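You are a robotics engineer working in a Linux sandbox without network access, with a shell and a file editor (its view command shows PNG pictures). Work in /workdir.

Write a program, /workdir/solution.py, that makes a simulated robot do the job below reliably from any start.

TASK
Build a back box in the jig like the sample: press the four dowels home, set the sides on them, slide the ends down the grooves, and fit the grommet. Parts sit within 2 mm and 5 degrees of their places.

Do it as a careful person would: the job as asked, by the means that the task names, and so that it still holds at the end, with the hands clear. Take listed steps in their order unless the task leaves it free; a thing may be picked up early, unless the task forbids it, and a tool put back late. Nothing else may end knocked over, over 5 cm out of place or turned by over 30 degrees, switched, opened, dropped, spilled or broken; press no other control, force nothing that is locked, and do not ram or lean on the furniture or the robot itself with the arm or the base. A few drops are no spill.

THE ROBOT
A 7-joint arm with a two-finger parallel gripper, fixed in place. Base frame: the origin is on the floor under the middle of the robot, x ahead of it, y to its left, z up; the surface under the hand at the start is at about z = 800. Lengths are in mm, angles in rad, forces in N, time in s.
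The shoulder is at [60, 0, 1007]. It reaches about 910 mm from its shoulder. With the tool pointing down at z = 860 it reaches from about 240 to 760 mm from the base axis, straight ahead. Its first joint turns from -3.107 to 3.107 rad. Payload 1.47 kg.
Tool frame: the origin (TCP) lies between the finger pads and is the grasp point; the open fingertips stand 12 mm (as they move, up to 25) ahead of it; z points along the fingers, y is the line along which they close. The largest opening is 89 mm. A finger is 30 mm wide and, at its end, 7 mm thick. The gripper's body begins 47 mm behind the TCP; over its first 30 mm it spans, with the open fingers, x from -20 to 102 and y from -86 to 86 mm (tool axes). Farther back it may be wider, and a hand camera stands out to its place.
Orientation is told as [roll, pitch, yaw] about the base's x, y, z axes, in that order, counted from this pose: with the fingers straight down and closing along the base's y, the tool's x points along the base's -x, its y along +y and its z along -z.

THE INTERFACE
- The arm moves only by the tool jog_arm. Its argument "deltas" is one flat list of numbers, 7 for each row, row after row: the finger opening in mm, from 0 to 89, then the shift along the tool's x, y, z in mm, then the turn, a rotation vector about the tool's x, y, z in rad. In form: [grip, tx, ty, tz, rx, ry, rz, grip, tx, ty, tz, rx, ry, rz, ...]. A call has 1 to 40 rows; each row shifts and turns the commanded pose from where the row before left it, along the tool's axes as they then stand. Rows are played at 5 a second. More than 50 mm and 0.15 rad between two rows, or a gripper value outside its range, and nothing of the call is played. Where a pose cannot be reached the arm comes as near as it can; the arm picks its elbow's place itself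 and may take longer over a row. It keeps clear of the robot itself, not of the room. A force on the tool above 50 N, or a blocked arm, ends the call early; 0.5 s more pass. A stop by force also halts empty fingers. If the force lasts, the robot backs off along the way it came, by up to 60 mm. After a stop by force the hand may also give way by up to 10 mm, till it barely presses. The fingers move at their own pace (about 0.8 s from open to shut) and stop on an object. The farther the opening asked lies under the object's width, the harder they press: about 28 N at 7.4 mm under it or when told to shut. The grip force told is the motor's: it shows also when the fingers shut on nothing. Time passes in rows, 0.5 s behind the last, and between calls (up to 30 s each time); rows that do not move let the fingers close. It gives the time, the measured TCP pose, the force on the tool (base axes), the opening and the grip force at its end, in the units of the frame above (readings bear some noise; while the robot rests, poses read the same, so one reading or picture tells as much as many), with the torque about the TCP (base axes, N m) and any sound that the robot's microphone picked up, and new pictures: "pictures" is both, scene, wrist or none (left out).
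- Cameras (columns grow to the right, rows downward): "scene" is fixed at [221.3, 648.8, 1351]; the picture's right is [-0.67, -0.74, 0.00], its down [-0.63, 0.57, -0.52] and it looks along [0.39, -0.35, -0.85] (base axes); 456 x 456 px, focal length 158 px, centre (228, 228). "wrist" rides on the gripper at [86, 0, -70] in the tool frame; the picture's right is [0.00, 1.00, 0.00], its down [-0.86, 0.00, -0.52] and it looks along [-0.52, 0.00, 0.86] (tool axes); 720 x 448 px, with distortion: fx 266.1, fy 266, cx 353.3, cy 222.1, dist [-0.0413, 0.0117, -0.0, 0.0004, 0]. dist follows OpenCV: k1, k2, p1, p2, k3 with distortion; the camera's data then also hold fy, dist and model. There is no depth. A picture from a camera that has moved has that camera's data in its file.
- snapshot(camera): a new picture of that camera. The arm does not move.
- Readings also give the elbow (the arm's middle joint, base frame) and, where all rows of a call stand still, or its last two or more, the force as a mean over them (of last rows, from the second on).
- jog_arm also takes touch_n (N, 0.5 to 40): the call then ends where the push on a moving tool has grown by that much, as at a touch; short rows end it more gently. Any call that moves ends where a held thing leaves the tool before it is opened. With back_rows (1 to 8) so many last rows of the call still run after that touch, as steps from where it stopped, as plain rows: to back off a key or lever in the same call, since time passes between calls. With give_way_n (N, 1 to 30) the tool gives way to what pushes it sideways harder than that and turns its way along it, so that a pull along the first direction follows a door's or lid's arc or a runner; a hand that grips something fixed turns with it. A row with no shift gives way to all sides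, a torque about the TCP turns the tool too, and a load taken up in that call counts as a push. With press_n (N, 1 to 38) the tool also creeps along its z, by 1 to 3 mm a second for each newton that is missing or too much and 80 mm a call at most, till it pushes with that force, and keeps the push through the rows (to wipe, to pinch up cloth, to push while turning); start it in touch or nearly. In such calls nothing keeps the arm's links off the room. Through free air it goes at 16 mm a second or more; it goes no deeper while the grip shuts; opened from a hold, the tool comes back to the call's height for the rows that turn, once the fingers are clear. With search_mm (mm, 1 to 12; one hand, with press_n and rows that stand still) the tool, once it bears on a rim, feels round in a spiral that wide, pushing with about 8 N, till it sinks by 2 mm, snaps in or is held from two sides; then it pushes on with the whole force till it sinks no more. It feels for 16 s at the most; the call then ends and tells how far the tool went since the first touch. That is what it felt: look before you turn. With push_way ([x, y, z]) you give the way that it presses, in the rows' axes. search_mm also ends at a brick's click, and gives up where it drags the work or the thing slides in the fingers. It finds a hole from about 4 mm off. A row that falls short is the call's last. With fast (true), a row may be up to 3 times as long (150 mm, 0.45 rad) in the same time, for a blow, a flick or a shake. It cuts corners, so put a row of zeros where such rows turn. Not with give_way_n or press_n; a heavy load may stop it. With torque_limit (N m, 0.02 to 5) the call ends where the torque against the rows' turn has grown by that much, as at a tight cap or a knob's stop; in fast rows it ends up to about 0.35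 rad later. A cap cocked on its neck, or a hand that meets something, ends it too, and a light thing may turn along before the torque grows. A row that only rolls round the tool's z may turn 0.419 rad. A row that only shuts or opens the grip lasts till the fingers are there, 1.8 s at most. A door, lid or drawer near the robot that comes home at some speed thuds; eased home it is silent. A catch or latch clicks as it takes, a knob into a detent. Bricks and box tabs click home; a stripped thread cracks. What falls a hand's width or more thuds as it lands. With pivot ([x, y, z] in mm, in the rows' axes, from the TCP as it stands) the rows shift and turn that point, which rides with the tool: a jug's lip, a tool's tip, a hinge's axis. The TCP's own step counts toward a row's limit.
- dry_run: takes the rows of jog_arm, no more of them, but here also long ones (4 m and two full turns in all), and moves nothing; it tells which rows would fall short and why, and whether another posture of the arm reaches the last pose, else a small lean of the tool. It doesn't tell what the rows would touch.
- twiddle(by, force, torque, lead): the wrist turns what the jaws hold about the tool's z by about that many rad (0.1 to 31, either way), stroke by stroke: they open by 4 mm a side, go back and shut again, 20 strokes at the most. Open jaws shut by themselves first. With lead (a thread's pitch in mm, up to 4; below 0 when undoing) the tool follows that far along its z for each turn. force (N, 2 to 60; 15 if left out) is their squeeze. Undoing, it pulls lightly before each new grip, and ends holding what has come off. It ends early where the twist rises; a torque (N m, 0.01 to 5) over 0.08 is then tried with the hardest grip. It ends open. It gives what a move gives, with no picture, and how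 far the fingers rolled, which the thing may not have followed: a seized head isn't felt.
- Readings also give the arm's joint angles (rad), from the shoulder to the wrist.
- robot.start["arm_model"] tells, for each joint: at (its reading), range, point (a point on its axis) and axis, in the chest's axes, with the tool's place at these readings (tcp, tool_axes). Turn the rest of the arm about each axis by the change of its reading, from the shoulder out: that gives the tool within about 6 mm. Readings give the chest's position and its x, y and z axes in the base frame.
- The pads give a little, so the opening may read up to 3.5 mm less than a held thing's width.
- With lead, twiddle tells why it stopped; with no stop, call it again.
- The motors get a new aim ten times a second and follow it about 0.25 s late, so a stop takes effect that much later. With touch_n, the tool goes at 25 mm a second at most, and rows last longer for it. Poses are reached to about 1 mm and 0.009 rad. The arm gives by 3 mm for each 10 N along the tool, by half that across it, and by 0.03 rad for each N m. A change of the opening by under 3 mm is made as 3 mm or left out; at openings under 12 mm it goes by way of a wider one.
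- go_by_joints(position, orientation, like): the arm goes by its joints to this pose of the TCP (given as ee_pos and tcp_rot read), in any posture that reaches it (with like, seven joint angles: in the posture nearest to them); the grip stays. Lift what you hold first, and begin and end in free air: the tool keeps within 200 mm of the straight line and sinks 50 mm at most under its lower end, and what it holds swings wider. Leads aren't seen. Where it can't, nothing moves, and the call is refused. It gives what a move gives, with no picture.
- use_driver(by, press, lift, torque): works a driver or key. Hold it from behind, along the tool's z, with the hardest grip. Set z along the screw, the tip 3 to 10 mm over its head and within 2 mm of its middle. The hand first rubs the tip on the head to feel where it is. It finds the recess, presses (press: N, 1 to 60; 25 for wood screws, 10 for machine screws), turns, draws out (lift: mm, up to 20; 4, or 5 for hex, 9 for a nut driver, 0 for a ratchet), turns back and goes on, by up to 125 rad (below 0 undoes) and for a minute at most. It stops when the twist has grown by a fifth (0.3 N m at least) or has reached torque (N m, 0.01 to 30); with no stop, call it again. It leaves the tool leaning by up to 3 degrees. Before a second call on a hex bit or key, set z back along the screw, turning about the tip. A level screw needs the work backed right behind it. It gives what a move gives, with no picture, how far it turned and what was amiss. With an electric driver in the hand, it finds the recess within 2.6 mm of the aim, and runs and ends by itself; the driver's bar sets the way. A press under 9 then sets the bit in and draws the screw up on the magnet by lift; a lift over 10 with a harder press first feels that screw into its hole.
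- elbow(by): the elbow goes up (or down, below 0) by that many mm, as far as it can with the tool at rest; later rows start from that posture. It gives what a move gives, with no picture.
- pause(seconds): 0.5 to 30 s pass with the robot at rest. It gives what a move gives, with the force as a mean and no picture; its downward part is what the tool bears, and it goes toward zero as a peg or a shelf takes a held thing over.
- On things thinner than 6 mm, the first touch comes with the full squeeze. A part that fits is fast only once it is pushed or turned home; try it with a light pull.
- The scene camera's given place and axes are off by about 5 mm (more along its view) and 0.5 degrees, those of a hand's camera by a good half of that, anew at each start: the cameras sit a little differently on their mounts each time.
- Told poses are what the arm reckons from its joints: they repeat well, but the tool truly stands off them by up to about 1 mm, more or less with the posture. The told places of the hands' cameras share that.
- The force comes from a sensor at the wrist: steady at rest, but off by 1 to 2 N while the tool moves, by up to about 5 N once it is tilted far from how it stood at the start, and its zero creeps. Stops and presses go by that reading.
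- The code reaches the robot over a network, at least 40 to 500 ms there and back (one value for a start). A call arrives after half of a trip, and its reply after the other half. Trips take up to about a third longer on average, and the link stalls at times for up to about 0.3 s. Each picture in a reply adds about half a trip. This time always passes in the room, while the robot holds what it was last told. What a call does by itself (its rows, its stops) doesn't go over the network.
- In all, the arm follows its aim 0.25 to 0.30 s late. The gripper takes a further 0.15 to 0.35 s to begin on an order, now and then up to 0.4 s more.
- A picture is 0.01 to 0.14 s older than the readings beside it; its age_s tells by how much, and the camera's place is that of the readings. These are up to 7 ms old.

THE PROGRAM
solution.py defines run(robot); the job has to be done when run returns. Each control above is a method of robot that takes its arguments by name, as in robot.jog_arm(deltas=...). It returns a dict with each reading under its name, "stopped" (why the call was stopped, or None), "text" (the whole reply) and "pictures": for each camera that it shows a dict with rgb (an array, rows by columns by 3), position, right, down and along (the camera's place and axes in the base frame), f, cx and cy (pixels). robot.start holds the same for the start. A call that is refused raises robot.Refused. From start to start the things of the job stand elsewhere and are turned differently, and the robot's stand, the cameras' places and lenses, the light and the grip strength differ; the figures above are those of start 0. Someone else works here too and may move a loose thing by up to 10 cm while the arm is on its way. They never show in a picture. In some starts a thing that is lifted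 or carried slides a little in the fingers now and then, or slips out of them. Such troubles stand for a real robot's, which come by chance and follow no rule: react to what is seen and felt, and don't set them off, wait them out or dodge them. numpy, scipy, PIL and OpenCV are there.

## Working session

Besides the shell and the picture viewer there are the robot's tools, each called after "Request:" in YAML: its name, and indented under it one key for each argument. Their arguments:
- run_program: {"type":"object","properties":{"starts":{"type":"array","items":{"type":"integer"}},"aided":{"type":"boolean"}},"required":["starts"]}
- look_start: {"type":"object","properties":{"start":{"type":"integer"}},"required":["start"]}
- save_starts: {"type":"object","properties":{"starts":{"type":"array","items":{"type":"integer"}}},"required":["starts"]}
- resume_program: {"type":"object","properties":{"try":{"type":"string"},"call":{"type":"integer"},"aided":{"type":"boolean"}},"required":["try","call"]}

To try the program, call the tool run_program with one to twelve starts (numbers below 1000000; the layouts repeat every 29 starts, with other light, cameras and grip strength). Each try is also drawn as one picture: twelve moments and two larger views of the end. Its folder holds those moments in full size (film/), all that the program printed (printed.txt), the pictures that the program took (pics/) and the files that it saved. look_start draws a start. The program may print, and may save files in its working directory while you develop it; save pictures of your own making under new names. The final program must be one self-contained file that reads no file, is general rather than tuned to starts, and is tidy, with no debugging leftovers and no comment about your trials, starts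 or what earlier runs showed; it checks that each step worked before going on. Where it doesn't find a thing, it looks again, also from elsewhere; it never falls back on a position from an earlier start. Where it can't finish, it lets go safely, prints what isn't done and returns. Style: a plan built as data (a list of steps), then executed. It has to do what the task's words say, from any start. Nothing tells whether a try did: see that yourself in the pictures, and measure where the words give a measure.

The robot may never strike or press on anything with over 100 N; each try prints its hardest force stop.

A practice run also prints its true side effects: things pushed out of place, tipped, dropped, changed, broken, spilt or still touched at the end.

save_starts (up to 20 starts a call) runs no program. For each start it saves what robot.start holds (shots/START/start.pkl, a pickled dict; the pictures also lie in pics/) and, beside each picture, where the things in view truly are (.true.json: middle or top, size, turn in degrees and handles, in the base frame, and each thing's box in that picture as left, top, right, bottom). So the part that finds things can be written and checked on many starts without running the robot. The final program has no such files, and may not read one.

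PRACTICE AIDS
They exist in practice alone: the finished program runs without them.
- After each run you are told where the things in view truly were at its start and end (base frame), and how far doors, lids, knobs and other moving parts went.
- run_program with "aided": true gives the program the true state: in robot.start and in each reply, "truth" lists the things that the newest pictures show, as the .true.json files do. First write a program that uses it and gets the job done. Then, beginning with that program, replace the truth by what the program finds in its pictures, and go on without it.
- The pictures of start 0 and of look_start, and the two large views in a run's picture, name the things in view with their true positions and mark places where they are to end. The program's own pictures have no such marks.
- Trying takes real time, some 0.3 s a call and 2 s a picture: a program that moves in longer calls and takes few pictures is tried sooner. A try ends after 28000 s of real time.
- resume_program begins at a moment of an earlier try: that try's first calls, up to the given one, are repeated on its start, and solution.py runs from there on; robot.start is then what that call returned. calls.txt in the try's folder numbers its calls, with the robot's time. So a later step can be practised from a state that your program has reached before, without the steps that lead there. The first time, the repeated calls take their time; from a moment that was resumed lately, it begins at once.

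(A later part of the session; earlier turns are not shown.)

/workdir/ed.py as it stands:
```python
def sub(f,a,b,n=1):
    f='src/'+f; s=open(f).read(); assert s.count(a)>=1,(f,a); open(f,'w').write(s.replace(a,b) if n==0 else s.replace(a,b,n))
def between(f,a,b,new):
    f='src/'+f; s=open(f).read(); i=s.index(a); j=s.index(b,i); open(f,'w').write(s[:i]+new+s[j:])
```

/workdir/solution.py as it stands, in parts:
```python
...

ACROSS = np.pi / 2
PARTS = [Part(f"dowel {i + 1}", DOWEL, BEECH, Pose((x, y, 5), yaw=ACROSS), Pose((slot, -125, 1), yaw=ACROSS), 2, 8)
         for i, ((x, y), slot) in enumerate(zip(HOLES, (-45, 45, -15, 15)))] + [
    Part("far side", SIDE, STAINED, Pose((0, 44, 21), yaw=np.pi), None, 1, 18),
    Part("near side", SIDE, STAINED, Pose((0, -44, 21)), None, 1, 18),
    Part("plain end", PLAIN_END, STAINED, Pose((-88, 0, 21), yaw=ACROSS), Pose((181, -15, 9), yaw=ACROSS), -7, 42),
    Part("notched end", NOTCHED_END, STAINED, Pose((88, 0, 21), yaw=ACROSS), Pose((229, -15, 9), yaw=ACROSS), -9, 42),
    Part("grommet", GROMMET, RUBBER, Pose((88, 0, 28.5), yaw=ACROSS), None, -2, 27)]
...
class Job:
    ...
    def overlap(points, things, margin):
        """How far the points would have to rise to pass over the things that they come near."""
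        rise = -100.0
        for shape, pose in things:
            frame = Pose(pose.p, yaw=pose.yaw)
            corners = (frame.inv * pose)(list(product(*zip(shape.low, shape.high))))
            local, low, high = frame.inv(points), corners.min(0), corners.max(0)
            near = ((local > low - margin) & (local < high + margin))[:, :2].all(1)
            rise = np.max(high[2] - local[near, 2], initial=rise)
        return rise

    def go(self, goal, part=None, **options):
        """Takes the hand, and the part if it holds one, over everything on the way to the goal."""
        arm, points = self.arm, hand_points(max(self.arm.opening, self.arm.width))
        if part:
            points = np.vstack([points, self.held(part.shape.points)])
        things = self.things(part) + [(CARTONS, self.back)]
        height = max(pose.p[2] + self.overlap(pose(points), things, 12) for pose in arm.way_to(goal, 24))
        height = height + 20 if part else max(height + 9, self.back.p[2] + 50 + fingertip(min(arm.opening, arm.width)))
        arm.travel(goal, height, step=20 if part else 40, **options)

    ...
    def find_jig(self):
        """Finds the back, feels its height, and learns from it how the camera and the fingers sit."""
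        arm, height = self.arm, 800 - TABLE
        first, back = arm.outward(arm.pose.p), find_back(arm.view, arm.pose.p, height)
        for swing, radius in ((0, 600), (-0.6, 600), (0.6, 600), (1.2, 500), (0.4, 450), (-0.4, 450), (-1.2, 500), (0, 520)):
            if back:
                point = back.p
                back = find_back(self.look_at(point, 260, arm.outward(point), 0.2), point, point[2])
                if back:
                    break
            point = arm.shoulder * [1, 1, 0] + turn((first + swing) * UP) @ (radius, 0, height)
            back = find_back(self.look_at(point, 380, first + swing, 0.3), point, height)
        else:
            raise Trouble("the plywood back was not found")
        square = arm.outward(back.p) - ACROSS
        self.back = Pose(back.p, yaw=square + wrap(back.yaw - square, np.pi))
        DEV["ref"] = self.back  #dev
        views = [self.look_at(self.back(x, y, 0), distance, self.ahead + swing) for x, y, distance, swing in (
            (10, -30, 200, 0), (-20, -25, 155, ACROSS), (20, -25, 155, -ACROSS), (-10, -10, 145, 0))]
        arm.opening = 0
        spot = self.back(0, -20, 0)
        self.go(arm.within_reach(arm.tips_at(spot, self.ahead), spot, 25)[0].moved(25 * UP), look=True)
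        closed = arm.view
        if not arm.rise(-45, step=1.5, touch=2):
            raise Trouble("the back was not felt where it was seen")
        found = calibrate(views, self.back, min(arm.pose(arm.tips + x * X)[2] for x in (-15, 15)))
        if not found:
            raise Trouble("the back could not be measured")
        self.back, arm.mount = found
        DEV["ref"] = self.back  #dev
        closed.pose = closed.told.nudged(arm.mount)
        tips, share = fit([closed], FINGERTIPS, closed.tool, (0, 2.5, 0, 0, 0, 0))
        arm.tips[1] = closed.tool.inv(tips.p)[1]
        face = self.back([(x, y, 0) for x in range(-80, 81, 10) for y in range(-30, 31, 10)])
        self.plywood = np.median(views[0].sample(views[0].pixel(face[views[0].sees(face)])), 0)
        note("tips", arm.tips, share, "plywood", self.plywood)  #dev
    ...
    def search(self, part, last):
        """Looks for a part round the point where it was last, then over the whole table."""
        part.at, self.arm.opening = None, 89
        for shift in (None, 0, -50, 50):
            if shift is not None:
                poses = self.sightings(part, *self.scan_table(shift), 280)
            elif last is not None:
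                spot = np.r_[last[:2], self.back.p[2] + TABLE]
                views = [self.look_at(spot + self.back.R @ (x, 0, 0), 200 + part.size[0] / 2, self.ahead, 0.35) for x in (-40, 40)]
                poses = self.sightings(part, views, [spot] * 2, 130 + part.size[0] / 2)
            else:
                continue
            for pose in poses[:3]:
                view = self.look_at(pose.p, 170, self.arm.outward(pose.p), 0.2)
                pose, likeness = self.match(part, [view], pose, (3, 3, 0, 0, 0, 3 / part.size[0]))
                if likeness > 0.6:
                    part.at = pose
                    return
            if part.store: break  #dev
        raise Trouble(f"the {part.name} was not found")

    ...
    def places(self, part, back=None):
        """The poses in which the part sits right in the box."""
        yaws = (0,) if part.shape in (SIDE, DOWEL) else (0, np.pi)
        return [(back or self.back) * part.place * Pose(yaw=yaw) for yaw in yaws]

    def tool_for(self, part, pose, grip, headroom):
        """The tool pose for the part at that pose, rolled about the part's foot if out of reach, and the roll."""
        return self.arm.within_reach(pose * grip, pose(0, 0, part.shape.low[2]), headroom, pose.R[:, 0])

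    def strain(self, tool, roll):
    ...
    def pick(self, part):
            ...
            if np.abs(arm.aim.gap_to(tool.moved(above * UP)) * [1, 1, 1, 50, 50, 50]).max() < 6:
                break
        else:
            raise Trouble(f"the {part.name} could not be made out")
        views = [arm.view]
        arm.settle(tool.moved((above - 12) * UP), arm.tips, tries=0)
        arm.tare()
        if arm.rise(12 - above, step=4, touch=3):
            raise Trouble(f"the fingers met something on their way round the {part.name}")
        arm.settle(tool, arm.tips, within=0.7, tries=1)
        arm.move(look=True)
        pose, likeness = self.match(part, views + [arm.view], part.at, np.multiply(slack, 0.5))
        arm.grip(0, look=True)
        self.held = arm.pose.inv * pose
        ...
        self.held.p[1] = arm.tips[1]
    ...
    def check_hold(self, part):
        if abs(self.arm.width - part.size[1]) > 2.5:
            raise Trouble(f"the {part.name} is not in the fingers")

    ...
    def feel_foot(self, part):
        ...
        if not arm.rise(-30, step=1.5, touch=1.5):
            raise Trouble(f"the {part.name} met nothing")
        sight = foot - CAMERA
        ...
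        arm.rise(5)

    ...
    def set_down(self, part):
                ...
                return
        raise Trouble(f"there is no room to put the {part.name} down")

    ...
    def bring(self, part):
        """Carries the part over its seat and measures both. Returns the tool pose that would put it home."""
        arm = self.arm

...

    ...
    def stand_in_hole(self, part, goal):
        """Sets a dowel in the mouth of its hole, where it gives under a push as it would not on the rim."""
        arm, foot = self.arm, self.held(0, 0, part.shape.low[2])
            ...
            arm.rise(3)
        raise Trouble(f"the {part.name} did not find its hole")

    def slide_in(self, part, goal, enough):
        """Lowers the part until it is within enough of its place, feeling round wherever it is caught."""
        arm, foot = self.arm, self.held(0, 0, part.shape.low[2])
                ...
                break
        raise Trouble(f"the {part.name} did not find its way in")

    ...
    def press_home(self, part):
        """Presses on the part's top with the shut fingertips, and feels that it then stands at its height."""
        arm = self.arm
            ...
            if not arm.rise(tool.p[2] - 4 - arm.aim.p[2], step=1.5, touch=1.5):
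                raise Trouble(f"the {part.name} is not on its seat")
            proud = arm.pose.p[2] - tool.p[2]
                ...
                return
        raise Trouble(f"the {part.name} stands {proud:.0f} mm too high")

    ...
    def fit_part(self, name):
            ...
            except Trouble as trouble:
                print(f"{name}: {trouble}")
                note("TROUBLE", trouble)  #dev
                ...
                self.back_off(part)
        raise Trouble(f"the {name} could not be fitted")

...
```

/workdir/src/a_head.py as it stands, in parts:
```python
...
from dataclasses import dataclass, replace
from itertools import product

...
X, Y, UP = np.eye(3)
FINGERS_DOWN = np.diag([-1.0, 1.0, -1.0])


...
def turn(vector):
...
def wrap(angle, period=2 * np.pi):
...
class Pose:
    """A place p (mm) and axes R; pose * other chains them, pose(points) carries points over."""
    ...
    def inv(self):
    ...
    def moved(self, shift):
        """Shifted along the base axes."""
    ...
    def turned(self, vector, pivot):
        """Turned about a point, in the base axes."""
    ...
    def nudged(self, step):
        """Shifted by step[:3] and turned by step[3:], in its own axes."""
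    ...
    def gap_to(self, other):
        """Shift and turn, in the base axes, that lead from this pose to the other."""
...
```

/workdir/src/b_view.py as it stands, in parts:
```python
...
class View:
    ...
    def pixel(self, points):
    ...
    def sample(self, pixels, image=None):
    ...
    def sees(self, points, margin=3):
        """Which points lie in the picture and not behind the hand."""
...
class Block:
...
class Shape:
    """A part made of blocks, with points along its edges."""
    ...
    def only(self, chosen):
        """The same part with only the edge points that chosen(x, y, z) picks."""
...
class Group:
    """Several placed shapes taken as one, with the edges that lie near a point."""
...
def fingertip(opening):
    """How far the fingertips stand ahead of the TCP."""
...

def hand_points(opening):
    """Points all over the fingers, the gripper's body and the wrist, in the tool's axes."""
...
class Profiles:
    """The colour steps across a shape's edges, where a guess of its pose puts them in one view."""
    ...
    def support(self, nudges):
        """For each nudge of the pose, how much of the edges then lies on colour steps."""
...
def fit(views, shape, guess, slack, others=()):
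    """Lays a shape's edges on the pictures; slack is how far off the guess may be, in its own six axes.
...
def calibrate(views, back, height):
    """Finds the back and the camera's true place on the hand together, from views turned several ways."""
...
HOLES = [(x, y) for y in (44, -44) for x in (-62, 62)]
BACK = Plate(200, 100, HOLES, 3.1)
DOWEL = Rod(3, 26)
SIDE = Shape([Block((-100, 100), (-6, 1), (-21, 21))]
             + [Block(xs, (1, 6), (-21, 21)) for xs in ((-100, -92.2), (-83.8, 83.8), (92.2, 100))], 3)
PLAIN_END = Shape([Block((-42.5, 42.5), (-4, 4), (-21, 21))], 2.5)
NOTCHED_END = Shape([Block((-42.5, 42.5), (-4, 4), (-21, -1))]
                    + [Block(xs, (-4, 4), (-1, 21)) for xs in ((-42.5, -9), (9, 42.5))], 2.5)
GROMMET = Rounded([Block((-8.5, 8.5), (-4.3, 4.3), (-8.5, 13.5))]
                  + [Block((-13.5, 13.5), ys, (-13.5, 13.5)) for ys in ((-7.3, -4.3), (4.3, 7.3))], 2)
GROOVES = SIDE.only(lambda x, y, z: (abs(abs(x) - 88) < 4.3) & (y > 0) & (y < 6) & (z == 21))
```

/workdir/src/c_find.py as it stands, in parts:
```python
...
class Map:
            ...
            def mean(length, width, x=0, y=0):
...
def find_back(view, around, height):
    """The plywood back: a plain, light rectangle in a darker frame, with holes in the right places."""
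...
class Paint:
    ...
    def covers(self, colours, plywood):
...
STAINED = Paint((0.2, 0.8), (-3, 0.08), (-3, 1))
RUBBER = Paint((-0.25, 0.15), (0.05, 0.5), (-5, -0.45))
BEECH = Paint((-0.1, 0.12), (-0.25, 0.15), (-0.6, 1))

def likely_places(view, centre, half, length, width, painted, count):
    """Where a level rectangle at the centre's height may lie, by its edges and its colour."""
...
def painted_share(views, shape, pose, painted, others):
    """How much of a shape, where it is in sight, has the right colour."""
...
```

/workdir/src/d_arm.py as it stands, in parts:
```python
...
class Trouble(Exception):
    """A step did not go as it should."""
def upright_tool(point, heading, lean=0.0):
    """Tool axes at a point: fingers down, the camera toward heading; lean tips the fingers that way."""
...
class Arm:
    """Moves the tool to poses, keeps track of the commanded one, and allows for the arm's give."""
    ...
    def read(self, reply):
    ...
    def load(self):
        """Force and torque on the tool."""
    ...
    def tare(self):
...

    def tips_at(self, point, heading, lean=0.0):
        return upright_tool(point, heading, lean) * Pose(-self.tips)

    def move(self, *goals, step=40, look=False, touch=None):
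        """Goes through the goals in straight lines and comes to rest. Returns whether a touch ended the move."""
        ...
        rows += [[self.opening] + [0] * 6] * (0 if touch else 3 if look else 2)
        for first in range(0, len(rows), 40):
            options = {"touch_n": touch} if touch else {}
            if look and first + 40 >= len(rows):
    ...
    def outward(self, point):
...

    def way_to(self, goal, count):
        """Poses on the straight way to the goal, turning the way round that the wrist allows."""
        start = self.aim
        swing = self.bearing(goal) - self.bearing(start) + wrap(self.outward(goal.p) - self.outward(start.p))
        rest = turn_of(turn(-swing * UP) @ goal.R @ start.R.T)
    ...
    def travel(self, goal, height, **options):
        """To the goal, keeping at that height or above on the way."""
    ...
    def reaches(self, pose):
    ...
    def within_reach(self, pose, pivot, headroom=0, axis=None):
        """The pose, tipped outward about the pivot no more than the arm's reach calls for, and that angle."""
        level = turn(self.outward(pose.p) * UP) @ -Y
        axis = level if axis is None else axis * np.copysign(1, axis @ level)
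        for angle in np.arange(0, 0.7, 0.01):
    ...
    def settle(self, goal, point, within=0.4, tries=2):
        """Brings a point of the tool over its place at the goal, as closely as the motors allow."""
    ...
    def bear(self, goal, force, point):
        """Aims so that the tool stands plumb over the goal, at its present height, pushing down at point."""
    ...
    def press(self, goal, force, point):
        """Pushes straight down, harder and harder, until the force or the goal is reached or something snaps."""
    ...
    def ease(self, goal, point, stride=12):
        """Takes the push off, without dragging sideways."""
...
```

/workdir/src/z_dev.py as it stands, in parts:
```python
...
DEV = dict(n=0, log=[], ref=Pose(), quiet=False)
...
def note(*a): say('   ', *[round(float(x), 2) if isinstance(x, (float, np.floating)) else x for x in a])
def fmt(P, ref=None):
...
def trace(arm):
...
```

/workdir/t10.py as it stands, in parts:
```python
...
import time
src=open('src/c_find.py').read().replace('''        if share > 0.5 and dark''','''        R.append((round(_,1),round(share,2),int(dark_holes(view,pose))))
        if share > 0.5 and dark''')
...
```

```bash
cd /workdir && cp -r src src_015 && cat > src/e_bench.py <<'E'


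# ---------------------------------------------------------------- the bench
# Places are given from the middle of the back's top face: x along it, y away from the dowel holder, z up.

@dataclass(eq=False)
class Part:
    name: str
    shape: Shape
    paint: Paint
    place: Pose  # where it belongs in the box
    store: Pose  # its slot in the holder or rack; None for a loose part
    pinch: float  # the height of the fingertips on it, from its middle
    entry: float  # how far above its place it first meets its seat
    at: Pose = None  # where it was last seen (base frame)
    handled: bool = False  # if so, it may have fallen and lie any way up
    done: bool = False

    @property
    def size(self):
        return self.shape.high - self.shape.low

    @property
    def upright(self):
        return nearest_axis(self.at, UP)[2] > 0

    def across(self, way):
        """Its size in about that direction."""
        return self.size @ np.abs(nearest_axis(self.at, way))


PARTS = [Part(f"dowel {i + 1}", DOWEL, BEECH, Pose((x, y, 5), yaw=ACROSS), Pose((slot, -125, 1), yaw=ACROSS), 2, 8)
         for i, ((x, y), slot) in enumerate(zip(HOLES, (-45, 45, -15, 15)))] + [
    Part("far side", SIDE, STAINED, Pose((0, 44, 21), yaw=np.pi), None, -3, 18),
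    Part("near side", SIDE, STAINED, Pose((0, -44, 21)), None, -3, 18),
    Part("plain end", PLAIN_END, STAINED, Pose((-88, 0, 21), yaw=ACROSS), Pose((181, -15, 9), yaw=ACROSS), -7, 42),
    Part("notched end", NOTCHED_END, STAINED, Pose((88, 0, 21), yaw=ACROSS), Pose((229, -15, 9), yaw=ACROSS), -9, 42),
    Part("grommet", GROMMET, RUBBER, Pose((88, 0, 28.5), yaw=ACROSS), None, -2, 27)]

TABLE = -16
FIXTURES = [Shape([Block(*spans)]) for spans in (
    ((-700, 450), (-220, 700), (-50, TABLE)),  # the table
    ((-100, 100), (-50, 50), (TABLE, 0)),  # the back
    ((-116, 116), (-65, 65), (TABLE, -3)),  # the jig
    ((-60, 60), (-139, -111), (TABLE, -4)),  # the dowel holder
    ((160, 250), (-71, 41), (TABLE, -2)),  # the rack
    ((126, 326), (119, 219), (TABLE, 36)))]  # the sample
CARTONS = Shape([Block((-600, 126), (120, 600), (TABLE, 50))])
LOOKOUTS = [(-330, -30), (-130, -30), (70, -10), (250, -30)]
FINGERTIPS = Shape([Block((-16, 16), (-5.9, 5.9), (10, 24))], 1).only(lambda x, y, z: (x == 16) & (abs(y) == 5.9))
CAMERA, SIGHT = np.array([86, 0, -70]), np.array([-0.42, 0, 0.91])


def overlap(points, things, margin):
    """How far the points would have to rise to pass over the things that they come near."""
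    rise = -100.0
    for shape, pose in things:
        frame = Pose(pose.p, yaw=level_frames(pose)[0].yaw)
        corners = (frame.inv * pose)(list(product(*zip(shape.low, shape.high))))
        local, low, high = frame.inv(points), corners.min(0), corners.max(0)
        near = ((local > low - margin) & (local < high + margin))[:, :2].all(1)
        rise = np.max(high[2] - local[near, 2], initial=rise)
    return rise


class Bench:
    """Knows where things are, looks for them, and takes the hand round them."""

    def __init__(self, robot):
        self.arm = Arm(robot)
        self.parts = {part.name: replace(part) for part in PARTS}
        self.back = self.plywood = None
        self.held = None  # the pose of the part in the fingers, in the tool's axes
        self.scan_shifts = cycle((0, -50, 50))

    @property
    def ahead(self):
        return self.back.yaw + ACROSS

    def things(self, but=None):
        return ([(shape, self.back) for shape in FIXTURES]
                + [(part.shape, part.at) for part in self.parts.values() if part.at and part is not but])

    def go(self, goal, part=None, **options):
        """Takes the hand, and the part if it holds one, over everything on the way to the goal."""
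        arm, points = self.arm, hand_points(max(self.arm.opening, self.arm.width))
        points = np.vstack([points, self.held(part.shape.points) if part else arm.tips])
        things = self.things(part) + [(CARTONS, self.back)]
        height = max(pose.p[2] + overlap(pose(points), things, 12) for pose in arm.way_to(goal, 24))
        height = height + 18 if part else max(height + 9, self.back.p[2] + 75)
        arm.travel(goal, height, step=14 if part else 40, **options)

    def look_at(self, point, distance, heading, lean=0.0):
        arm = self.arm
        goal, _ = arm.within_reach(upright_tool(point, heading, lean) * Pose(-CAMERA - distance * SIGHT), point, 20)
        if self.back:
            self.go(goal.moved(UP * max(0, overlap(goal(hand_points(89)), self.things(), 10) + 20)), look=True)
        else:
            arm.travel(goal, 0, look=True)
        return arm.view

    def look_round(self, part, point, distance):
        """Pictures of a spot from above and from two sides."""
        self.arm.opening = 89
        return [self.look_at(point, distance + part.size.max() / 4, self.arm.outward(point) + swing, lean)
                for swing, lean in ((1, 0), (0, 0.4), (-1, 0))]

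    def find_jig(self):
        """Finds the back, feels its height, and learns from it how the camera and the fingers sit."""
        arm, height = self.arm, 800 - TABLE
        first, back = arm.outward(arm.pose.p), find_back(arm.view, arm.pose.p, height)
        for swing, radius in ((0, 600), (-0.6, 600), (0.6, 600), (1.2, 500), (0.4, 450), (-0.4, 450), (-1.2, 500), (0, 520)):
            if back:
                point = back.p
                back = find_back(self.look_at(point, 260, arm.outward(point), 0.2), point, point[2])
                if back:
                    break
            point = arm.shoulder * [1, 1, 0] + turn((first + swing) * UP) @ (radius, 0, height)
            back = find_back(self.look_at(point, 380, first + swing, 0.3), point, height)
        else:
            raise Trouble("the plywood back was not found")
        square = arm.outward(back.p) - ACROSS
        self.back = Pose(back.p, yaw=square + wrap(back.yaw - square, np.pi))
        DEV["ref"] = self.back  #dev
        views = [self.look_at(self.back(x, y, 0), distance, self.ahead + swing) for x, y, distance, swing in (
            (10, -30, 200, 0), (-20, -25, 155, ACROSS), (20, -25, 155, -ACROSS), (-10, -10, 145, 0))]
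        arm.opening = 0
        spot = self.back(0, -20, 0)
        self.go(arm.within_reach(arm.tips_at(spot, self.ahead), spot, 25)[0].moved(25 * UP), look=True)
        closed = arm.view
        if not arm.rise(-45, step=1.5, touch=2):
            raise Trouble("the back was not felt where it was seen")
        found = calibrate(views, self.back, min(arm.pose(arm.tips + x * X)[2] for x in (-15, 15)))
        if not found:
            raise Trouble("the back could not be measured")
        self.back, arm.mount = found
        DEV["ref"] = self.back  #dev
        closed.pose = closed.told.nudged(arm.mount)
        arm.tips[1] = closed.tool.inv(fit([closed], FINGERTIPS, closed.tool, (0, 2.5, 0, 0, 0, 0))[0].p)[1]
        face = self.back([(x, y, 0) for x in range(-80, 81, 10) for y in range(-30, 31, 10)])
        self.plywood = np.median(views[0].sample(views[0].pixel(face[views[0].sees(face)])), 0)
        note("tips", arm.tips, "plywood", self.plywood)  #dev
        for part in self.parts.values():
            part.at = part.store and self.back * part.store

    def painted(self, part):
        return lambda colours: part.paint.covers(colours, self.plywood)

    def match(self, part, views, guess, shift, level=True):
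        """Fits the part within about shift of a guess. Returns its pose and how well edges and colour agree, 0 to 1."""
        others, up = self.things(part), np.abs(nearest_axis(guess, UP))
        turns = shift / np.sqrt(part.size @ part.size - part.size ** 2) * (1, 1, part.shape is not DOWEL)
        slack = np.r_[shift * (1 - up), turns * up] if level else np.r_[shift, shift, shift, 1.5 * turns]
        pose, share = fit(views, part.shape, guess, slack, others)
        if part.shape is SIDE and up[2]:
            marks = [groove_marks(views, pose * Pose(yaw=yaw)) for yaw in (0, np.pi)]
            if marks[1] > marks[0] + 0.2:
                pose, share = fit(views, SIDE, pose * Pose(yaw=np.pi), slack / shift, others)
            share *= 1 if max(marks) > 0.18 else 0.6
        colour = painted_share(views, part.shape, pose, self.painted(part), others)
        note("match", part.name, fmt(pose), share, colour)  #dev
        return pose, share * min(1, 0.4 + colour)

    def rests(self, part, pose, within):
        """Whether the part would neither float there nor stick in something else."""
        things = self.things(part)
        return (overlap(pose(part.shape.points), things, -within) < within
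                and overlap(pose(part.shape.points), things, within) > -within)

    def sightings(self, part, views, spots, half):
        """Poses and likenesses of what looks like the part, round each spot in its view."""
        lies, floors = [np.eye(3)], [TABLE]
        if part.handled:
            lies.append(turn(ACROSS * (Y if part.shape is DOWEL else X)))
            floors += [-1] + [42] * self.parts["near side"].done
        found = []
        for (view, spot), lie, floor in product(spots, lies, floors):
            length, width, height = np.abs(lie) @ part.size
            level = (*spot[:2], self.back.p[2] + floor + height)
            for top in likely_places(view, level, half, length, width, self.painted(part), 6):
                guess = top * Pose((0, 0, -height / 2), lie)
                if self.rests(part, guess, 4 + 12 * part.handled):
                    near = sorted(views, key=lambda v: np.linalg.norm(v.pose.p - guess.p))[:2 + (len(spots) == 1)]
                    found.append(self.match(part, near, guess, 4 + 3 * part.handled, not part.handled))
        return [(pose, likeness) for pose, likeness in found if self.rests(part, pose, 2.5)]

    def scan_table(self):
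        """Views that cover the table, each with the spot that it is aimed at."""
        self.arm.opening, shift = 89, next(self.scan_shifts)
        spots = [self.back(x + shift, y + shift, TABLE) for x, y in LOOKOUTS]
        views = [self.look_at(spot, 330, self.ahead, 0.35) for spot in spots]
        return views, list(zip(views, spots))

    def at_rest(self, part, views, pose):
        """The fitted pose, turned the way round that the pictures show, and laid flat on its floor if it nearly is."""
        shape, last = part.shape, part.at or pose
        if shape is DOWEL and nearest_axis(pose, UP)[2]:
            return Pose(pose.p, turn(np.cross(UP, pose.R[:, 2] * np.sign(pose.R[2, 2]))) @ turn(self.ahead * UP))
        twins = [pose * Pose(R=R) for R in QUARTER_TURNS if np.allclose(np.abs(R) @ part.size, part.size)]
        pose = max(twins, key=lambda twin: evidence(views, shape, twin, self.things(part))
                   - 3 * np.linalg.norm(last.gap_to(twin)[3:]))
        flat = pose.turned(np.cross(level_frames(pose)[0].R[:, 2], UP), pose.p)
        flat = flat.moved(UP * overlap(flat(shape.points), self.things(part), -1))
        return flat if np.linalg.norm(flat(shape.points) - pose(shape.points), axis=1).max() < 2.5 else pose

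    def confirm(self, part, sightings):
        """Takes a close look at the best sightings, until one of them is the part."""
        tried = []
        for pose, likeness in sorted(sightings, key=lambda sighting: -sighting[1]):
            if likeness > 0.4 and len(tried) < 3 and all(np.linalg.norm(pose.p - point) > 10 for point in tried):
                tried.append(pose.p)
                views = self.look_round(part, pose.p, 135)
                pose, likeness = self.match(part, views, pose, 3, not part.handled)
                if likeness > 0.6:
                    part.at = self.at_rest(part, views, pose) if part.handled else pose
                    note("FOUND", part.name, fmt(part.at), likeness, true(self, part))  #dev
                    return True
        return False

    def find_loose_parts(self):
        far, near, grommet = loose = [part for part in self.parts.values() if not part.store]
        for _ in range(3):
            scan = self.scan_table()
            for part in loose:
                if not part.at:
                    self.confirm(part, self.sightings(part, *scan, 280))
            if all(part.at for part in loose):
                far.at, near.at = sorted((far.at, near.at), key=lambda pose: np.linalg.norm(pose.p - self.back.p))
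                return
        raise Trouble("the sides and the grommet were not all found")

    def search(self, part):
        """Looks for a part round the point where it was last, then over the whole table."""
        spot = part.at.p
        views = self.look_round(part, spot, 190)
        homes = [self.back * home for other in self.parts.values() if np.allclose(other.size, part.size)
                 for home in (other.store, other.place) if home]
        homes = [home for home in homes if np.linalg.norm(home.p - spot) < 150
                 and all(np.linalg.norm(home.p - pose.p) > 4 for _, pose in self.things(part))]
        found = [self.match(part, views, guess, 5, not part.handled) for guess in [part.at] + homes]
        if not (self.confirm(part, found + self.sightings(part, views, [(views[1], spot)], 120 + part.size.max() / 2))
                or self.confirm(part, self.sightings(part, *self.scan_table(), 280))):
            part.handled = True
            raise Trouble(f"the {part.name} was not found")
E
cat > src/f_job.py <<'E'


# ---------------------------------------------------------------- the job

def spiral(along, across, pitch):
    """Level offsets, a pitch apart, that fill an ellipse ring by ring."""
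    rings = round(along / pitch)
    grid = pitch * np.array([(i + j % 2 / 2, 0.87 * j, 0) for i, j in product(range(-rings, rings + 1), repeat=2)])
    ring = np.ceil(rings * np.hypot(grid[:, 0] / along, grid[:, 1] / across) - 0.2)
    return grid[np.lexsort((np.arctan2(grid[:, 1], grid[:, 0]), ring))][:np.sum(ring <= rings)]


class Job(Bench):
    """Picks the parts up, stands fallen ones up again, and fits them."""

    # ---- choosing a grip

    def places(self, part, back=None):
        """The poses in which the part sits right in the box."""
        yaws = (0,) if part.shape in (SIDE, DOWEL) else (0, np.pi)
        return [(back or self.back) * part.place * Pose(yaw=yaw) for yaw in yaws]

    def tool_for(self, part, pose, grip, headroom):
        """The tool pose for the part at that pose, rolled about the part's foot if out of reach, and the roll."""
        return self.arm.within_reach(pose * grip, pose(0, 0, part.shape.low[2]), headroom, pose.R[:, 0])

    def fitting_grips(self, part):
        """Tool poses on an upright part, rated by how well the arm reaches them both there and in the box."""
        arm, foot = self.arm, part.at(0, 0, part.shape.low[2])
        offsets = (0, -20, 20, -45, 45) if part.shape is SIDE else (0, -7, 7, -12, 12)
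        for heading, lean, offset in product((0, np.pi), np.arange(-0.32, 0.5, 0.04), offsets):
            grip = arm.tips_at((offset, 0, part.pinch), heading, lean)
            cost = min(arm.strain(*self.tool_for(part, place, grip, part.entry + 20)) for place in self.places(part))
            cost += abs(lean) + 3 * lean ** 2 + 2 * abs(offset) / part.size[0]
            for slant in (0,) if part.store else (0, -0.14, 0.14):
                tool, roll = self.tool_for(part, part.at.turned(slant * part.at.R[:, 0], foot), grip, 60)
                yield cost + arm.strain(tool, (roll + abs(slant)) / 3), tool

    def lifting_grips(self, part):
        """Tool poses from above on a part that lies any way up."""
        for frame, offset in product(level_frames(part.at), (0, -7, 7, -13, 13)):
            _, width, height = (part.across(axis) for axis in frame.R.T)
            if width < 87:
                tool = frame * self.arm.tips_at((offset, 0, max(1.5 - height / 2, height / 2 - 25)), 0, 0, width)
                tool, tipped = self.arm.within_reach(tool, frame.p, 60)
                sunk = np.abs(frame.R[:, 2] @ tool.R[:, :2]) @ (15, width / 2 + 8)
                yield self.arm.strain(tool, tipped / 10) + width / 50 + abs(offset) / 20, tool.moved(sunk * UP)

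    def best_grip(self, part, grips, more=()):
        """The cost and tool pose of the best grip that leaves the fingers room."""
        best, things = (np.inf, None), [*self.things(part), *more]
        for cost, tool in sorted(grips(part), key=lambda grip: grip[0]):
            if cost > best[0]:
                break
            points = tool(hand_points(clear_of(part.across(tool.R[:, 1]))))
            cost += sum(np.clip(overlap(points, things, margin) + 1, 0, 3) for margin in (-2, 0, 2))
            best = min(best, (cost, tool), key=lambda grip: grip[0])
        note("grip", fmt(best[1] * Pose(self.arm.tips), part.at), best[0])  #dev
        return best

    # ---- picking up and putting down

    def way_out(self, part, tool):
        """How far the tool has to rise from that pose for the fingers to clear the part's top."""
        return part.at(part.shape.points)[:, 2].max() - tool(hand_points(self.arm.opening))[:, 2].min()

    def pick(self, part, grips):
        arm = self.arm
        _, tool = self.best_grip(part, grips)
        for _ in range(3):
            arm.opening = clear_of(part.across(tool.R[:, 1]))
            above = self.way_out(part, tool) + 20
            self.go(tool.moved(above * UP), look=True)
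            pose, likeness = self.match(part, [arm.view], part.at, 3)
            if likeness < 0.58:
                raise Trouble(f"the {part.name} is not where it was")
            part.at = pose
            _, tool = self.best_grip(part, grips)
            if np.abs(arm.aim.gap_to(tool.moved(above * UP)) * [1, 1, 1, 50, 50, 50]).max() < 6:
                break
        views = [arm.view]
        arm.settle(tool.moved((above - 12) * UP), arm.tips, tries=0)
        arm.tare()
        thin = part.across(UP) < 7  # the fingertips have to go right down beside it
        touched = arm.rise(12 - above - 3 * thin, step=2 if thin else 4, touch=2)
        if arm.pose.p[2] > tool.p[2] + 4:
            raise Trouble(f"the fingers met something on their way round the {part.name}")
        if not touched:
            arm.settle(tool, arm.tips, within=0.7, tries=1)
        arm.move(look=True)
        part.at, _ = self.match(part, views + [arm.view], part.at, 1.5)
        part.handled = True
        arm.grip(0)
        self.held = arm.pose.inv * part.at
        self.held = self.held.turned(np.cross(self.held.R @ nearest_axis(self.held, Y), Y), arm.tips)
        self.held.p[1] = arm.tips[1]
        self.check_hold(part)
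        if np.linalg.norm(arm.load[:2]) > 1.5:
            arm.bear(arm.pose, 0, arm.tips)
        arm.rise(12, step=4)

    def held_width(self, part):
        return part.size @ np.abs(nearest_axis(self.held, Y))

    def holds(self, part):
        return self.held and abs(self.arm.width - self.held_width(part)) < 2.5

    def check_hold(self, part):
        if not self.holds(part):
            raise Trouble(f"the {part.name} is not in the fingers")

    def let_go(self, part, pose):
        opening, part.at, self.held = clear_of(self.held_width(part)), pose, None
        self.arm.grip(opening)
        self.arm.rise(self.way_out(part, self.arm.pose) + 10, step=8)

    def free_spot(self, part, stages, more=()):
        """A frame on the table with room and reach for each stage: a pose of the part and one of the tool."""
        arm, options, things = self.arm, [], [*self.things(part), (CARTONS, self.back), *more]
        outline = np.vstack([pose(part.shape.points) + UP for pose, _ in stages])
        hands = [tool(hand_points(clear_of(part.size @ np.abs(nearest_axis(pose, tool.R[:, 1]))))) for pose, tool in stages]
        for x, y, yaw in product(range(-300, 141, 20), range(-115, 76, 20), np.arange(24) * np.pi / 12):
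            frame = self.back * Pose((x, y, TABLE), yaw=yaw)
            tools = [frame * tool for _, tool in stages]
            if all(arm.reaches(tool.moved(80 * UP)) for tool in tools):
                options.append((sum(map(arm.strain, tools)) + np.linalg.norm(frame.p - arm.pose.p) / 1000 + y / 500, frame))
        for margin, (_, frame) in product((20, 8), sorted(options, key=lambda option: option[0])):
            if (self.back.inv(frame(outline))[:, 1].min() > -135
                    and overlap(frame(np.vstack([outline, *hands])), things, margin) < 0):
                note("spot", fmt(frame), _, [round(arm.bearing(frame * t), 1) for _, t in stages])  #dev
                return frame
        raise Trouble(f"there is no room to put the {part.name} down")

    def put(self, part, pose):
        self.go(pose.moved(20 * UP) * self.held.inv, part)
        self.arm.tare()
        self.arm.rise(-26, step=1.5, touch=1.5)
        self.arm.move(look=True)  #dev
        self.let_go(part, pose)

    def set_down(self, part, more=()):
        """Puts the part on a free spot of the table, the same way up as it is held."""
        pose = self.arm.pose * self.held
        stand = Pose((0, 0, part.size @ np.abs(nearest_axis(pose, UP)) / 2)) * level_frames(pose)[0].inv * pose
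        self.put(part, self.free_spot(part, [(stand, stand * self.held.inv)], more) * stand)

    def upend(self, part):
        """Gives a fallen part a quarter turn: lays it where there is room, takes it aslant and tips it forward."""
        up = nearest_axis(part.at, UP)
        forward = X if up[2] or (up[1] and part.shape is SIDE) else -UP
        axes = np.array([forward, np.cross(up, forward), up])
        length, width, height = np.abs(axes) @ part.size
        lying, standing = Pose((0, 0, height / 2), axes), Pose((0, 0, length / 2), turn(ACROSS * Y) @ axes)
        corner = (-4, 0, max(1.5, height / 2 - 15))
        grip = lying.inv * self.arm.tips_at(corner, 0, 1.13 if height < 50 else ACROSS, width) * Pose(15 * X)
        self.pick(part, self.lifting_grips)
        frame = self.free_spot(part, [(lying, lying * self.held.inv), (lying, lying * grip), (standing, standing * grip)])
        self.put(part, frame * lying)
        self.go(self.arm.tips_at(frame(-60, 0, height + 60), frame.yaw))
        self.pick(part, lambda _: [(0, part.at * grip)])
        self.put(part, frame * standing)

    def recover(self, part):
        """Gets clear after a trouble, finds the part again and has it stand upright."""
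        arm = self.arm
        if not self.holds(part):
            if self.held:
                pose, self.held = arm.pose * self.held, None
                part.at = pose.moved(UP * overlap(pose(part.shape.points), self.things(part)[:1], 0))
            arm.grip(max(arm.opening, clear_of(0)))
        arm.rise(25, step=5)
        if self.held:
            self.set_down(part)
        for _ in range(4):
            self.search(part)
            if part.upright:
                return
            self.upend(part)
        raise Trouble(f"the {part.name} does not stay upright")

    # ---- fitting

    def regard(self, part):
        """Measures how the part sits in the fingers, where it may have slid on the way."""
        views, before, spin = [self.arm.view], self.arm.pose * self.held, 1 / part.size[0]
        same, kept = fit(views, part.shape, before, (0, 1, 0, 0, 0, spin))
        lower, share = max((fit(views, part.shape, before.moved(-drop * UP), (8, 0.6, 3, 0, 0.15, spin))
                            for drop in (0, 4, 8, 12, 16)), key=lambda found: found[1])
        shift = np.linalg.norm(lower(part.shape.points) - same(part.shape.points), axis=1).max()
        slid = share > kept + 0.15 and shift > 3
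        note("in hand", fmt(same, before), kept, "SLID" if slid else "slid", fmt(lower, before), share)  #dev
        self.held = self.arm.pose.inv * (lower if slid else same)

    def bring(self, part):
        """Carries the part over its seat and measures both. Returns the tool pose that would put it home."""
        arm = self.arm

        def goal(back):
            entries = [self.tool_for(part, place.moved(part.entry * UP), self.held.inv, 10)
                       for place in self.places(part, back)]
            tool, roll = min(entries, key=lambda entry: arm.strain(*entry))
            return tool.moved(-part.entry * UP), roll

        dev_drop(part)  #dev
        self.go(goal(self.back)[0].moved((part.entry + 16) * UP), part, look=True)
        self.check_hold(part)
        if part.shape is not DOWEL:
            self.regard(part)
        members = [(BACK, Pose())] + [(other.shape, other.place) for other in self.parts.values() if other.done]
        back, share = fit([arm.view], Group(members, part.place.p, 110), self.back, (1.5, 1.5, 0, 0, 0, 0),
                          [(part.shape, arm.pose * self.held)])
        note("seat", fmt(back), share)  #dev
        arm.tare()
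        return goal(back if share > 0.6 else self.back)

    def stand_in_hole(self, part, goal):
        """Sets a dowel in the mouth of its hole, where it gives under a push as it would not on the rim."""
        arm, foot = self.arm, self.held(0, 0, part.shape.low[2])
        if arm.move(goal.moved((part.entry + 3) * UP), step=3, touch=1.5):
            goal = goal.moved((arm.pose.p[2] - goal.p[2] - part.entry) * UP)  # it has slid down in the fingers
            arm.rise(3)
        for offset in spiral(5.4, 2.4, 1.8):
            spot = goal.moved(self.back.R @ part.place.R @ offset)
            arm.settle(spot.moved((part.entry + 3) * UP), foot)
            if not arm.rise(-12, step=1, touch=1.5):
                raise Trouble(f"the {part.name} met nothing")
            heights = [arm.pose.p[2]]
            for force in (4, 10):
                spot = arm.press(spot, force, foot)
                heights.append(arm.pose.p[2])
            note("sunk", -np.diff(heights), "depth", -self.back.inv(arm.pose(foot))[2], "offset", (arm.pose(foot) - goal(foot)) @ self.back.R)  #dev
            gave = arm.snapped or (heights[0] - heights[2] > 0.8 and heights[1] - heights[2] > 0.4)
            arm.ease(spot, foot)
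            if gave:
                return
            arm.rise(heights[0] - heights[2] + 3)
        raise Trouble(f"the {part.name} did not find its hole")

    def slide_in(self, part, goal, enough):
        """Lowers the part until it is within enough of its place, feeling round wherever it is caught."""
        arm, foot = self.arm, self.held(0, 0, part.shape.low[2])
        arm.settle(goal.moved((part.entry + 3) * UP), foot)
        for _ in range(4):
            arm.rise(goal.p[2] - 6 - arm.aim.p[2], step=2, touch=1.5)
            if arm.pose.p[2] < goal.p[2] + enough:
                note("height", arm.pose.p[2] - goal.p[2], "offset", (arm.pose(foot) - goal(foot)) @ self.back.R)  #dev
                return
            arm.bear(Pose(arm.pose.p, goal.R), 3, foot)
            middle = arm.aim
            for offset in spiral(3.2, 1.6, 0.8):
                arm.move(middle.moved(self.back.R @ part.place.R @ offset))
                if arm.load[2] < 1.2:
                    break
            else:
                break
        raise Trouble(f"the {part.name} did not find its way in")

    def insert(self, part):
        arm = self.arm
        goal, roll = self.bring(part)
        if part.shape is DOWEL:
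            self.stand_in_hole(part, goal)
        elif part.shape is SIDE and roll > 0.015:
            # At the end of its reach the arm holds a side aslant; it slides down once it is eased upright.
            self.slide_in(part, goal, part.entry - 1.2)
            arm.move(look=True)  #dev
            slant = (arm.pose * self.held).R[:, 2] * [1, 1, 0]
            arm.grip(part.size[1] + 4)
            arm.move(arm.aim.moved(-36 * slant), step=1)
            arm.move(look=True)  #dev
        else:
            self.slide_in(part, goal, 9)
        self.let_go(part, arm.pose * self.held)

    def press_home(self, part):
        """Presses on the part's top with the shut fingertips, and feels that it then stands at its height."""
        arm = self.arm
        top = self.back(part.place(-25 * (part.shape is NOTCHED_END), 0, part.shape.high[2]))
        heading = self.ahead + ACROSS * (part.shape is GROMMET)
        tool, _ = arm.within_reach(arm.tips_at(top, heading), top, 20)
        arm.grip(0)
        arm.travel(tool.moved(max(12, arm.aim.p[2] - tool.p[2]) * UP), 0)
        for pressed, force in enumerate((32, 40, 45, 0)):
            arm.settle(tool.moved((arm.aim.p[2] - tool.p[2]) * UP), arm.tips, within=0.6, tries=1)
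            arm.tare()
            if not arm.rise(tool.p[2] - 4 - arm.aim.p[2], step=1.5, touch=1.5):
                raise Trouble(f"the {part.name} is not on its seat")
            proud = arm.pose.p[2] - tool.p[2]
            note("proud", proud)  #dev
            if force and (proud > 1.3 or not pressed):
                try:
                    spot = arm.press(tool.moved(-2 * UP), force if proud > 1.3 else 20, arm.tips)
                    arm.ease(spot, arm.tips, 12 if arm.pose.p[2] > tool.p[2] + 1 else 50)
                except Trouble:
                    arm.move()
            arm.rise(max(4, proud + 2 + tool.p[2] - arm.aim.p[2]), step=6)
            if proud < 1.3:
                return
        raise Trouble(f"the {part.name} stands {proud:.0f} mm too high")

    # ---- the steps of the plan

    def fit_part(self, part):
        place = self.back * part.place
        if np.linalg.norm(part.at.p - place.p) > 2:
            self.pick(part, self.fitting_grips)
            self.insert(part)
        self.press_home(part)
        part.at, part.done = place, True

    def bring_forward(self, part):
        """Moves a part to the front if the finished box would stand in the way of picking it up."""
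        box = [(other.shape, self.back * other.place) for other in self.parts.values()]
        if self.best_grip(part, self.fitting_grips, box)[0] > self.best_grip(part, self.fitting_grips)[0] + 0.5:
            self.pick(part, self.fitting_grips)
            self.set_down(part, box)

    def persist(self, step, name):
        """Does a step with a part, and after each trouble recovers and does it anew."""
        part = self.parts[name]
        DEV["part"] = name  #dev
        for attempt in range(6):
            if attempt == DEV.get("attempts"): return dev_skip(self, part)  #dev
            try:
                if attempt:
                    self.recover(part)
                return step(self, part)
            except Trouble as trouble:
                print(f"{name}: {trouble}")
                note("TROUBLE", trouble)  #dev
        raise Trouble(f"the {name} could not be fitted")

    def inspect(self):
        self.arm.opening = 89
        views = [self.look_at(self.back(x, 0, 21), 190, self.ahead, 0.2) for x in (50, -50)]
        for part in list(self.parts.values())[4:]:
            pose, likeness = self.match(part, views, self.back * part.place, 2, False)
            note("final", fmt(pose, self.back * part.place), likeness)  #dev
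E
cat > src/y_run.py <<'E'


PLAN = [(Job.find_jig,), (Job.find_loose_parts,), *[(Job.persist, Job.fit_part, part.name) for part in PARTS[:4]], (Job.persist, Job.bring_forward, "grommet"), *[(Job.persist, Job.fit_part, part.name) for part in PARTS[4:]], (Job.inspect,)]


def run(robot):
    job = Job(robot)
    dev_start(job)  #dev
    try:
        for action, *details in PLAN:
            note("STEP", action.__name__, *details[1:])  #dev
            action(job, *details)
    except Trouble as trouble:
        print("Not done:", trouble)
    finally:  #dev
        pickle.dump(DEV['log'], open('log.pkl', 'wb'))  #dev
E
python3 - <<'E'
from ed import *
sub('a_head.py','from itertools import product','from functools import lru_cache\nfrom itertools import cycle, product')
sub('a_head.py','FINGERS_DOWN = np.diag([-1.0, 1.0, -1.0])\n','ACROSS = np.pi / 2\nFINGERS_DOWN = np.diag([-1.0, 1.0, -1.0])\nQUARTER_TURNS = Rotation.create_group("O").as_matrix().round()\n')
open('src/a_head.py','a').write('''

def nearest_axis(pose, way):
    """The one of a pose's own six axis directions that lies nearest to a direction."""
    own = way @ pose.R
    return np.sign(own) * (np.arange(3) == np.abs(own).argmax())


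def level_frames(pose):
    """The four frames, square to a pose, whose z points most nearly up."""
    return [pose * Pose(R=R) for R in QUARTER_TURNS[QUARTER_TURNS[:, :, 2] @ nearest_axis(pose, UP) > 0.5]]
''')
B='b_view.py'; A='d_arm.py'; C='c_find.py'
sub(B,'def hand_points','''def clear_of(width):
    """An opening that passes round a part this wide."""
    return min(round(width) + 10, 89)


@lru_cache(maxsize=None)
def hand_points''')
sub(B,'\nGROOVES = SIDE.only(lambda x, y, z: (abs(abs(x) - 88) < 4.3) & (y > 0) & (y < 6) & (z == 21))','')
sub(C,'(-0.25, 0.15), (-0.6, 1))','(-0.25, 0.15), (-1.2, 1))')
open('src/'+C,'a').write('''

def groove_marks(views, side):
    """How clearly the grooves show in the top edge of a side at that pose; middling if they are out of sight."""
    contrasts = []
    for view, end in product(views, (-1, 1)):
        points = side([(end * x, 3.4, 21) for x in (88, 79, 96)])
        if view.sees(np.vstack([points, side(end * 96, -3.4, 21)])).all():
            groove, *wood = np.log(view.sample(view.pixel(points)).clip(0) + 8)
            contrasts.append(np.linalg.norm(wood - groove, axis=1).min())
    return np.mean(contrasts) if contrasts else 0.2


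def evidence(views, shape, pose, others):
    """Counts the edges that show where that pose puts them, less those that do not."""
    profiles = [Profiles(view, shape, pose, 1, others) for view in views]
    return sum(found.support(np.zeros((1, 6)))[0] - 0.3 * len(found.points) for found in profiles)
''')
sub(A,'''    def tips_at(self, point, heading, lean=0.0):
        return upright_tool(point, heading, lean) * Pose(-self.tips)
''','''    def tips_at(self, point, heading, lean=0.0, opening=0):
        return upright_tool(point, heading, lean) * Pose((0, -self.tips[1], -fingertip(opening)))
''')
sub(A,'''    def way_to(self''','''    def strain(self, pose, roll=0.0):
        """How ill a pose suits the wrist: turned far round, or pointing straight along the forearm."""
        bearing = abs(self.bearing(pose))
        straight = 10 * max(0, 0.9 - bearing) * (pose.R[2, 2] > -0.7)
        return 30 * roll + 5 * max(0, bearing - 1.9) ** 2 + 0.05 * bearing + straight

    def way_to(self''')
sub(A,'''        start = self.aim
        swing = self.bearing(goal) - self.bearing(start) + wrap(''','''        start, bearing = self.aim, self.bearing(self.aim)
        if abs(bearing) > 2.7 and bearing * self.reply["joint angles"][6] > 0:
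            bearing -= np.copysign(2 * np.pi, bearing)
        swing = self.bearing(goal) - bearing + wrap(''')
sub(A,'axis = level if axis is None else axis','axis = level if axis is None or abs(axis @ level) < 0.5 else axis')
sub(A,'''        for first in range(0, len(rows), 40):
''','''        if DEV.get("drop"): dev_let_fall(self, rows)  #dev
        for first in range(0, len(rows), 40):
''')
open('src/z_dev.py','a').write('''TRUE_NAMES={'dowel':'wooden dowel','side':'grooved side','plain end':'plain end','notched end':'notched end','grommet':'cable grommet'}
def true(job, part):
    T = job.arm.reply.get('truth') or []
    if isinstance(T, dict): T = T['things']
    T = [t for t in T if t['name'] == [b for a, b in TRUE_NAMES.items() if a in part.name][0]]
    if not T: return ''
    t = min(T, key=lambda t: np.linalg.norm(t['centre'] - part.at.p))
    return f"true {((t['centre'] - part.at.p) @ job.back.R).round()} yaw {wrap(t['yaw'] - np.degrees(job.back.yaw), 360):.0f} tilt {t['tilt']}"
def dev_start(job):
    DEV['job'] = job; DEV['rng'] = np.random.default_rng(int(job.arm.view.rgb.sum()))
    DEV['todrop'] = DROPS(DEV['rng']); DEV['attempts'] = ATTEMPTS
def dev_drop(part):
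    if part.name in DEV.get('todrop', ()): DEV['todrop'].remove(part.name); DEV['drop'] = True
def dev_let_fall(arm, rows):
    DEV['drop'] = False; k = int(DEV['rng'].uniform(0.1, 0.9) * min(len(rows) - 3, 35))
    rows = [[r[0] if i < k else arm.width + 3.5, *r[1:]] for i, r in enumerate(rows[:k + 5])]
    arm.read(arm.robot.jog_arm(deltas=[float(v) for r in rows for v in r]))
    for r in rows: arm.aim = arm.aim.nudged(np.array(r[1:], float))
    trace(arm); raise Trouble('drop')
def dev_skip(job, part):
    job.arm.grip(clear_of(job.arm.width)); job.arm.rise(40); job.held = None; note('SKIP')
DROPS = lambda rng: [f'dowel {rng.integers(1, 3)}', f'dowel {rng.integers(3, 5)}', ('far side', 'near side')[rng.integers(2)], ('plain end', 'notched end')[rng.integers(2)], 'grommet']
ATTEMPTS = 3
''')
E
sh build.sh; python3 - <<'E'
import pickle,numpy as np
from solution import *
print(spiral(5.4,2.4,1.8).round(1)[:,:2].tolist()); print(spiral(3.2,1.6,.8).round(1)[:,:2].tolist())
class R: pass
for n in range(29):
    r=R(); r.start=pickle.load(open(f'shots/{n}/start.pkl','rb')); a=Arm(r); print(f"{a.bearing(a.pose):.2f}/{r.start['joint angles'][6]:.2f}",end=' ')
E
```

```text
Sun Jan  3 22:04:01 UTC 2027
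[[0.0, 0.0], [1.8, 0.0], [-1.8, 0.0], [-0.9, -1.6], [0.9, -1.6], [3.6, 0.0], [0.9, 1.6], [-0.9, 1.6], [-3.6, 0.0], [-4.5, -1.6], [-2.7, -1.6], [2.7, -1.6], [4.5, -1.6], [5.4, 0.0], [4.5, 1.6], [2.7, 1.6], [-2.7, 1.6], [-4.5, 1.6], [-5.4, 0.0]]
[[0.0, 0.0], [0.8, 0.0], [-0.8, 0.0], [-0.4, -0.7], [0.4, -0.7], [1.6, 0.0], [0.4, 0.7], [-0.4, 0.7], [-1.6, 0.0], [-2.0, -0.7], [-1.2, -0.7], [1.2, -0.7], [2.0, -0.7], [2.4, 0.0], [2.0, 0.7], [1.2, 0.7], [-1.2, 0.7], [-2.0, 0.7], [-2.4, 0.0], [-2.8, -0.7], [-1.6, -1.4], [-0.8, -1.4], [0.0, -1.4], [0.8, -1.4], [1.6, -1.4], [2.8, -0.7], [3.2, 0.0], [2.8, 0.7], [1.6, 1.4], [0.8, 1.4], [0.0, 1.4], [-0.8, 1.4], [-1.6, 1.4], [-2.8, 0.7], [-3.2, 0.0]]
2.36/-2.37 2.38/-2.38 2.36/-2.36 2.72/-2.44 1.84/-1.84 3.08/-2.38 2.66/-2.51 1.44/-1.44 2.58/-2.58 1.94/-1.94 2.41/-2.41 -3.14/-2.38 2.88/-2.52 1.97/-1.97 2.57/-2.50 2.27/-2.27 2.92/-2.33 1.47/-1.48 2.01/-2.01 1.66/-1.67 1.82/-1.82 1.43/-1.43 2.54/-2.54 1.49/-1.49 2.66/-2.39 2.49/-2.48 2.51/-2.51 -3.04/-2.60 2.04/-2.04 
```

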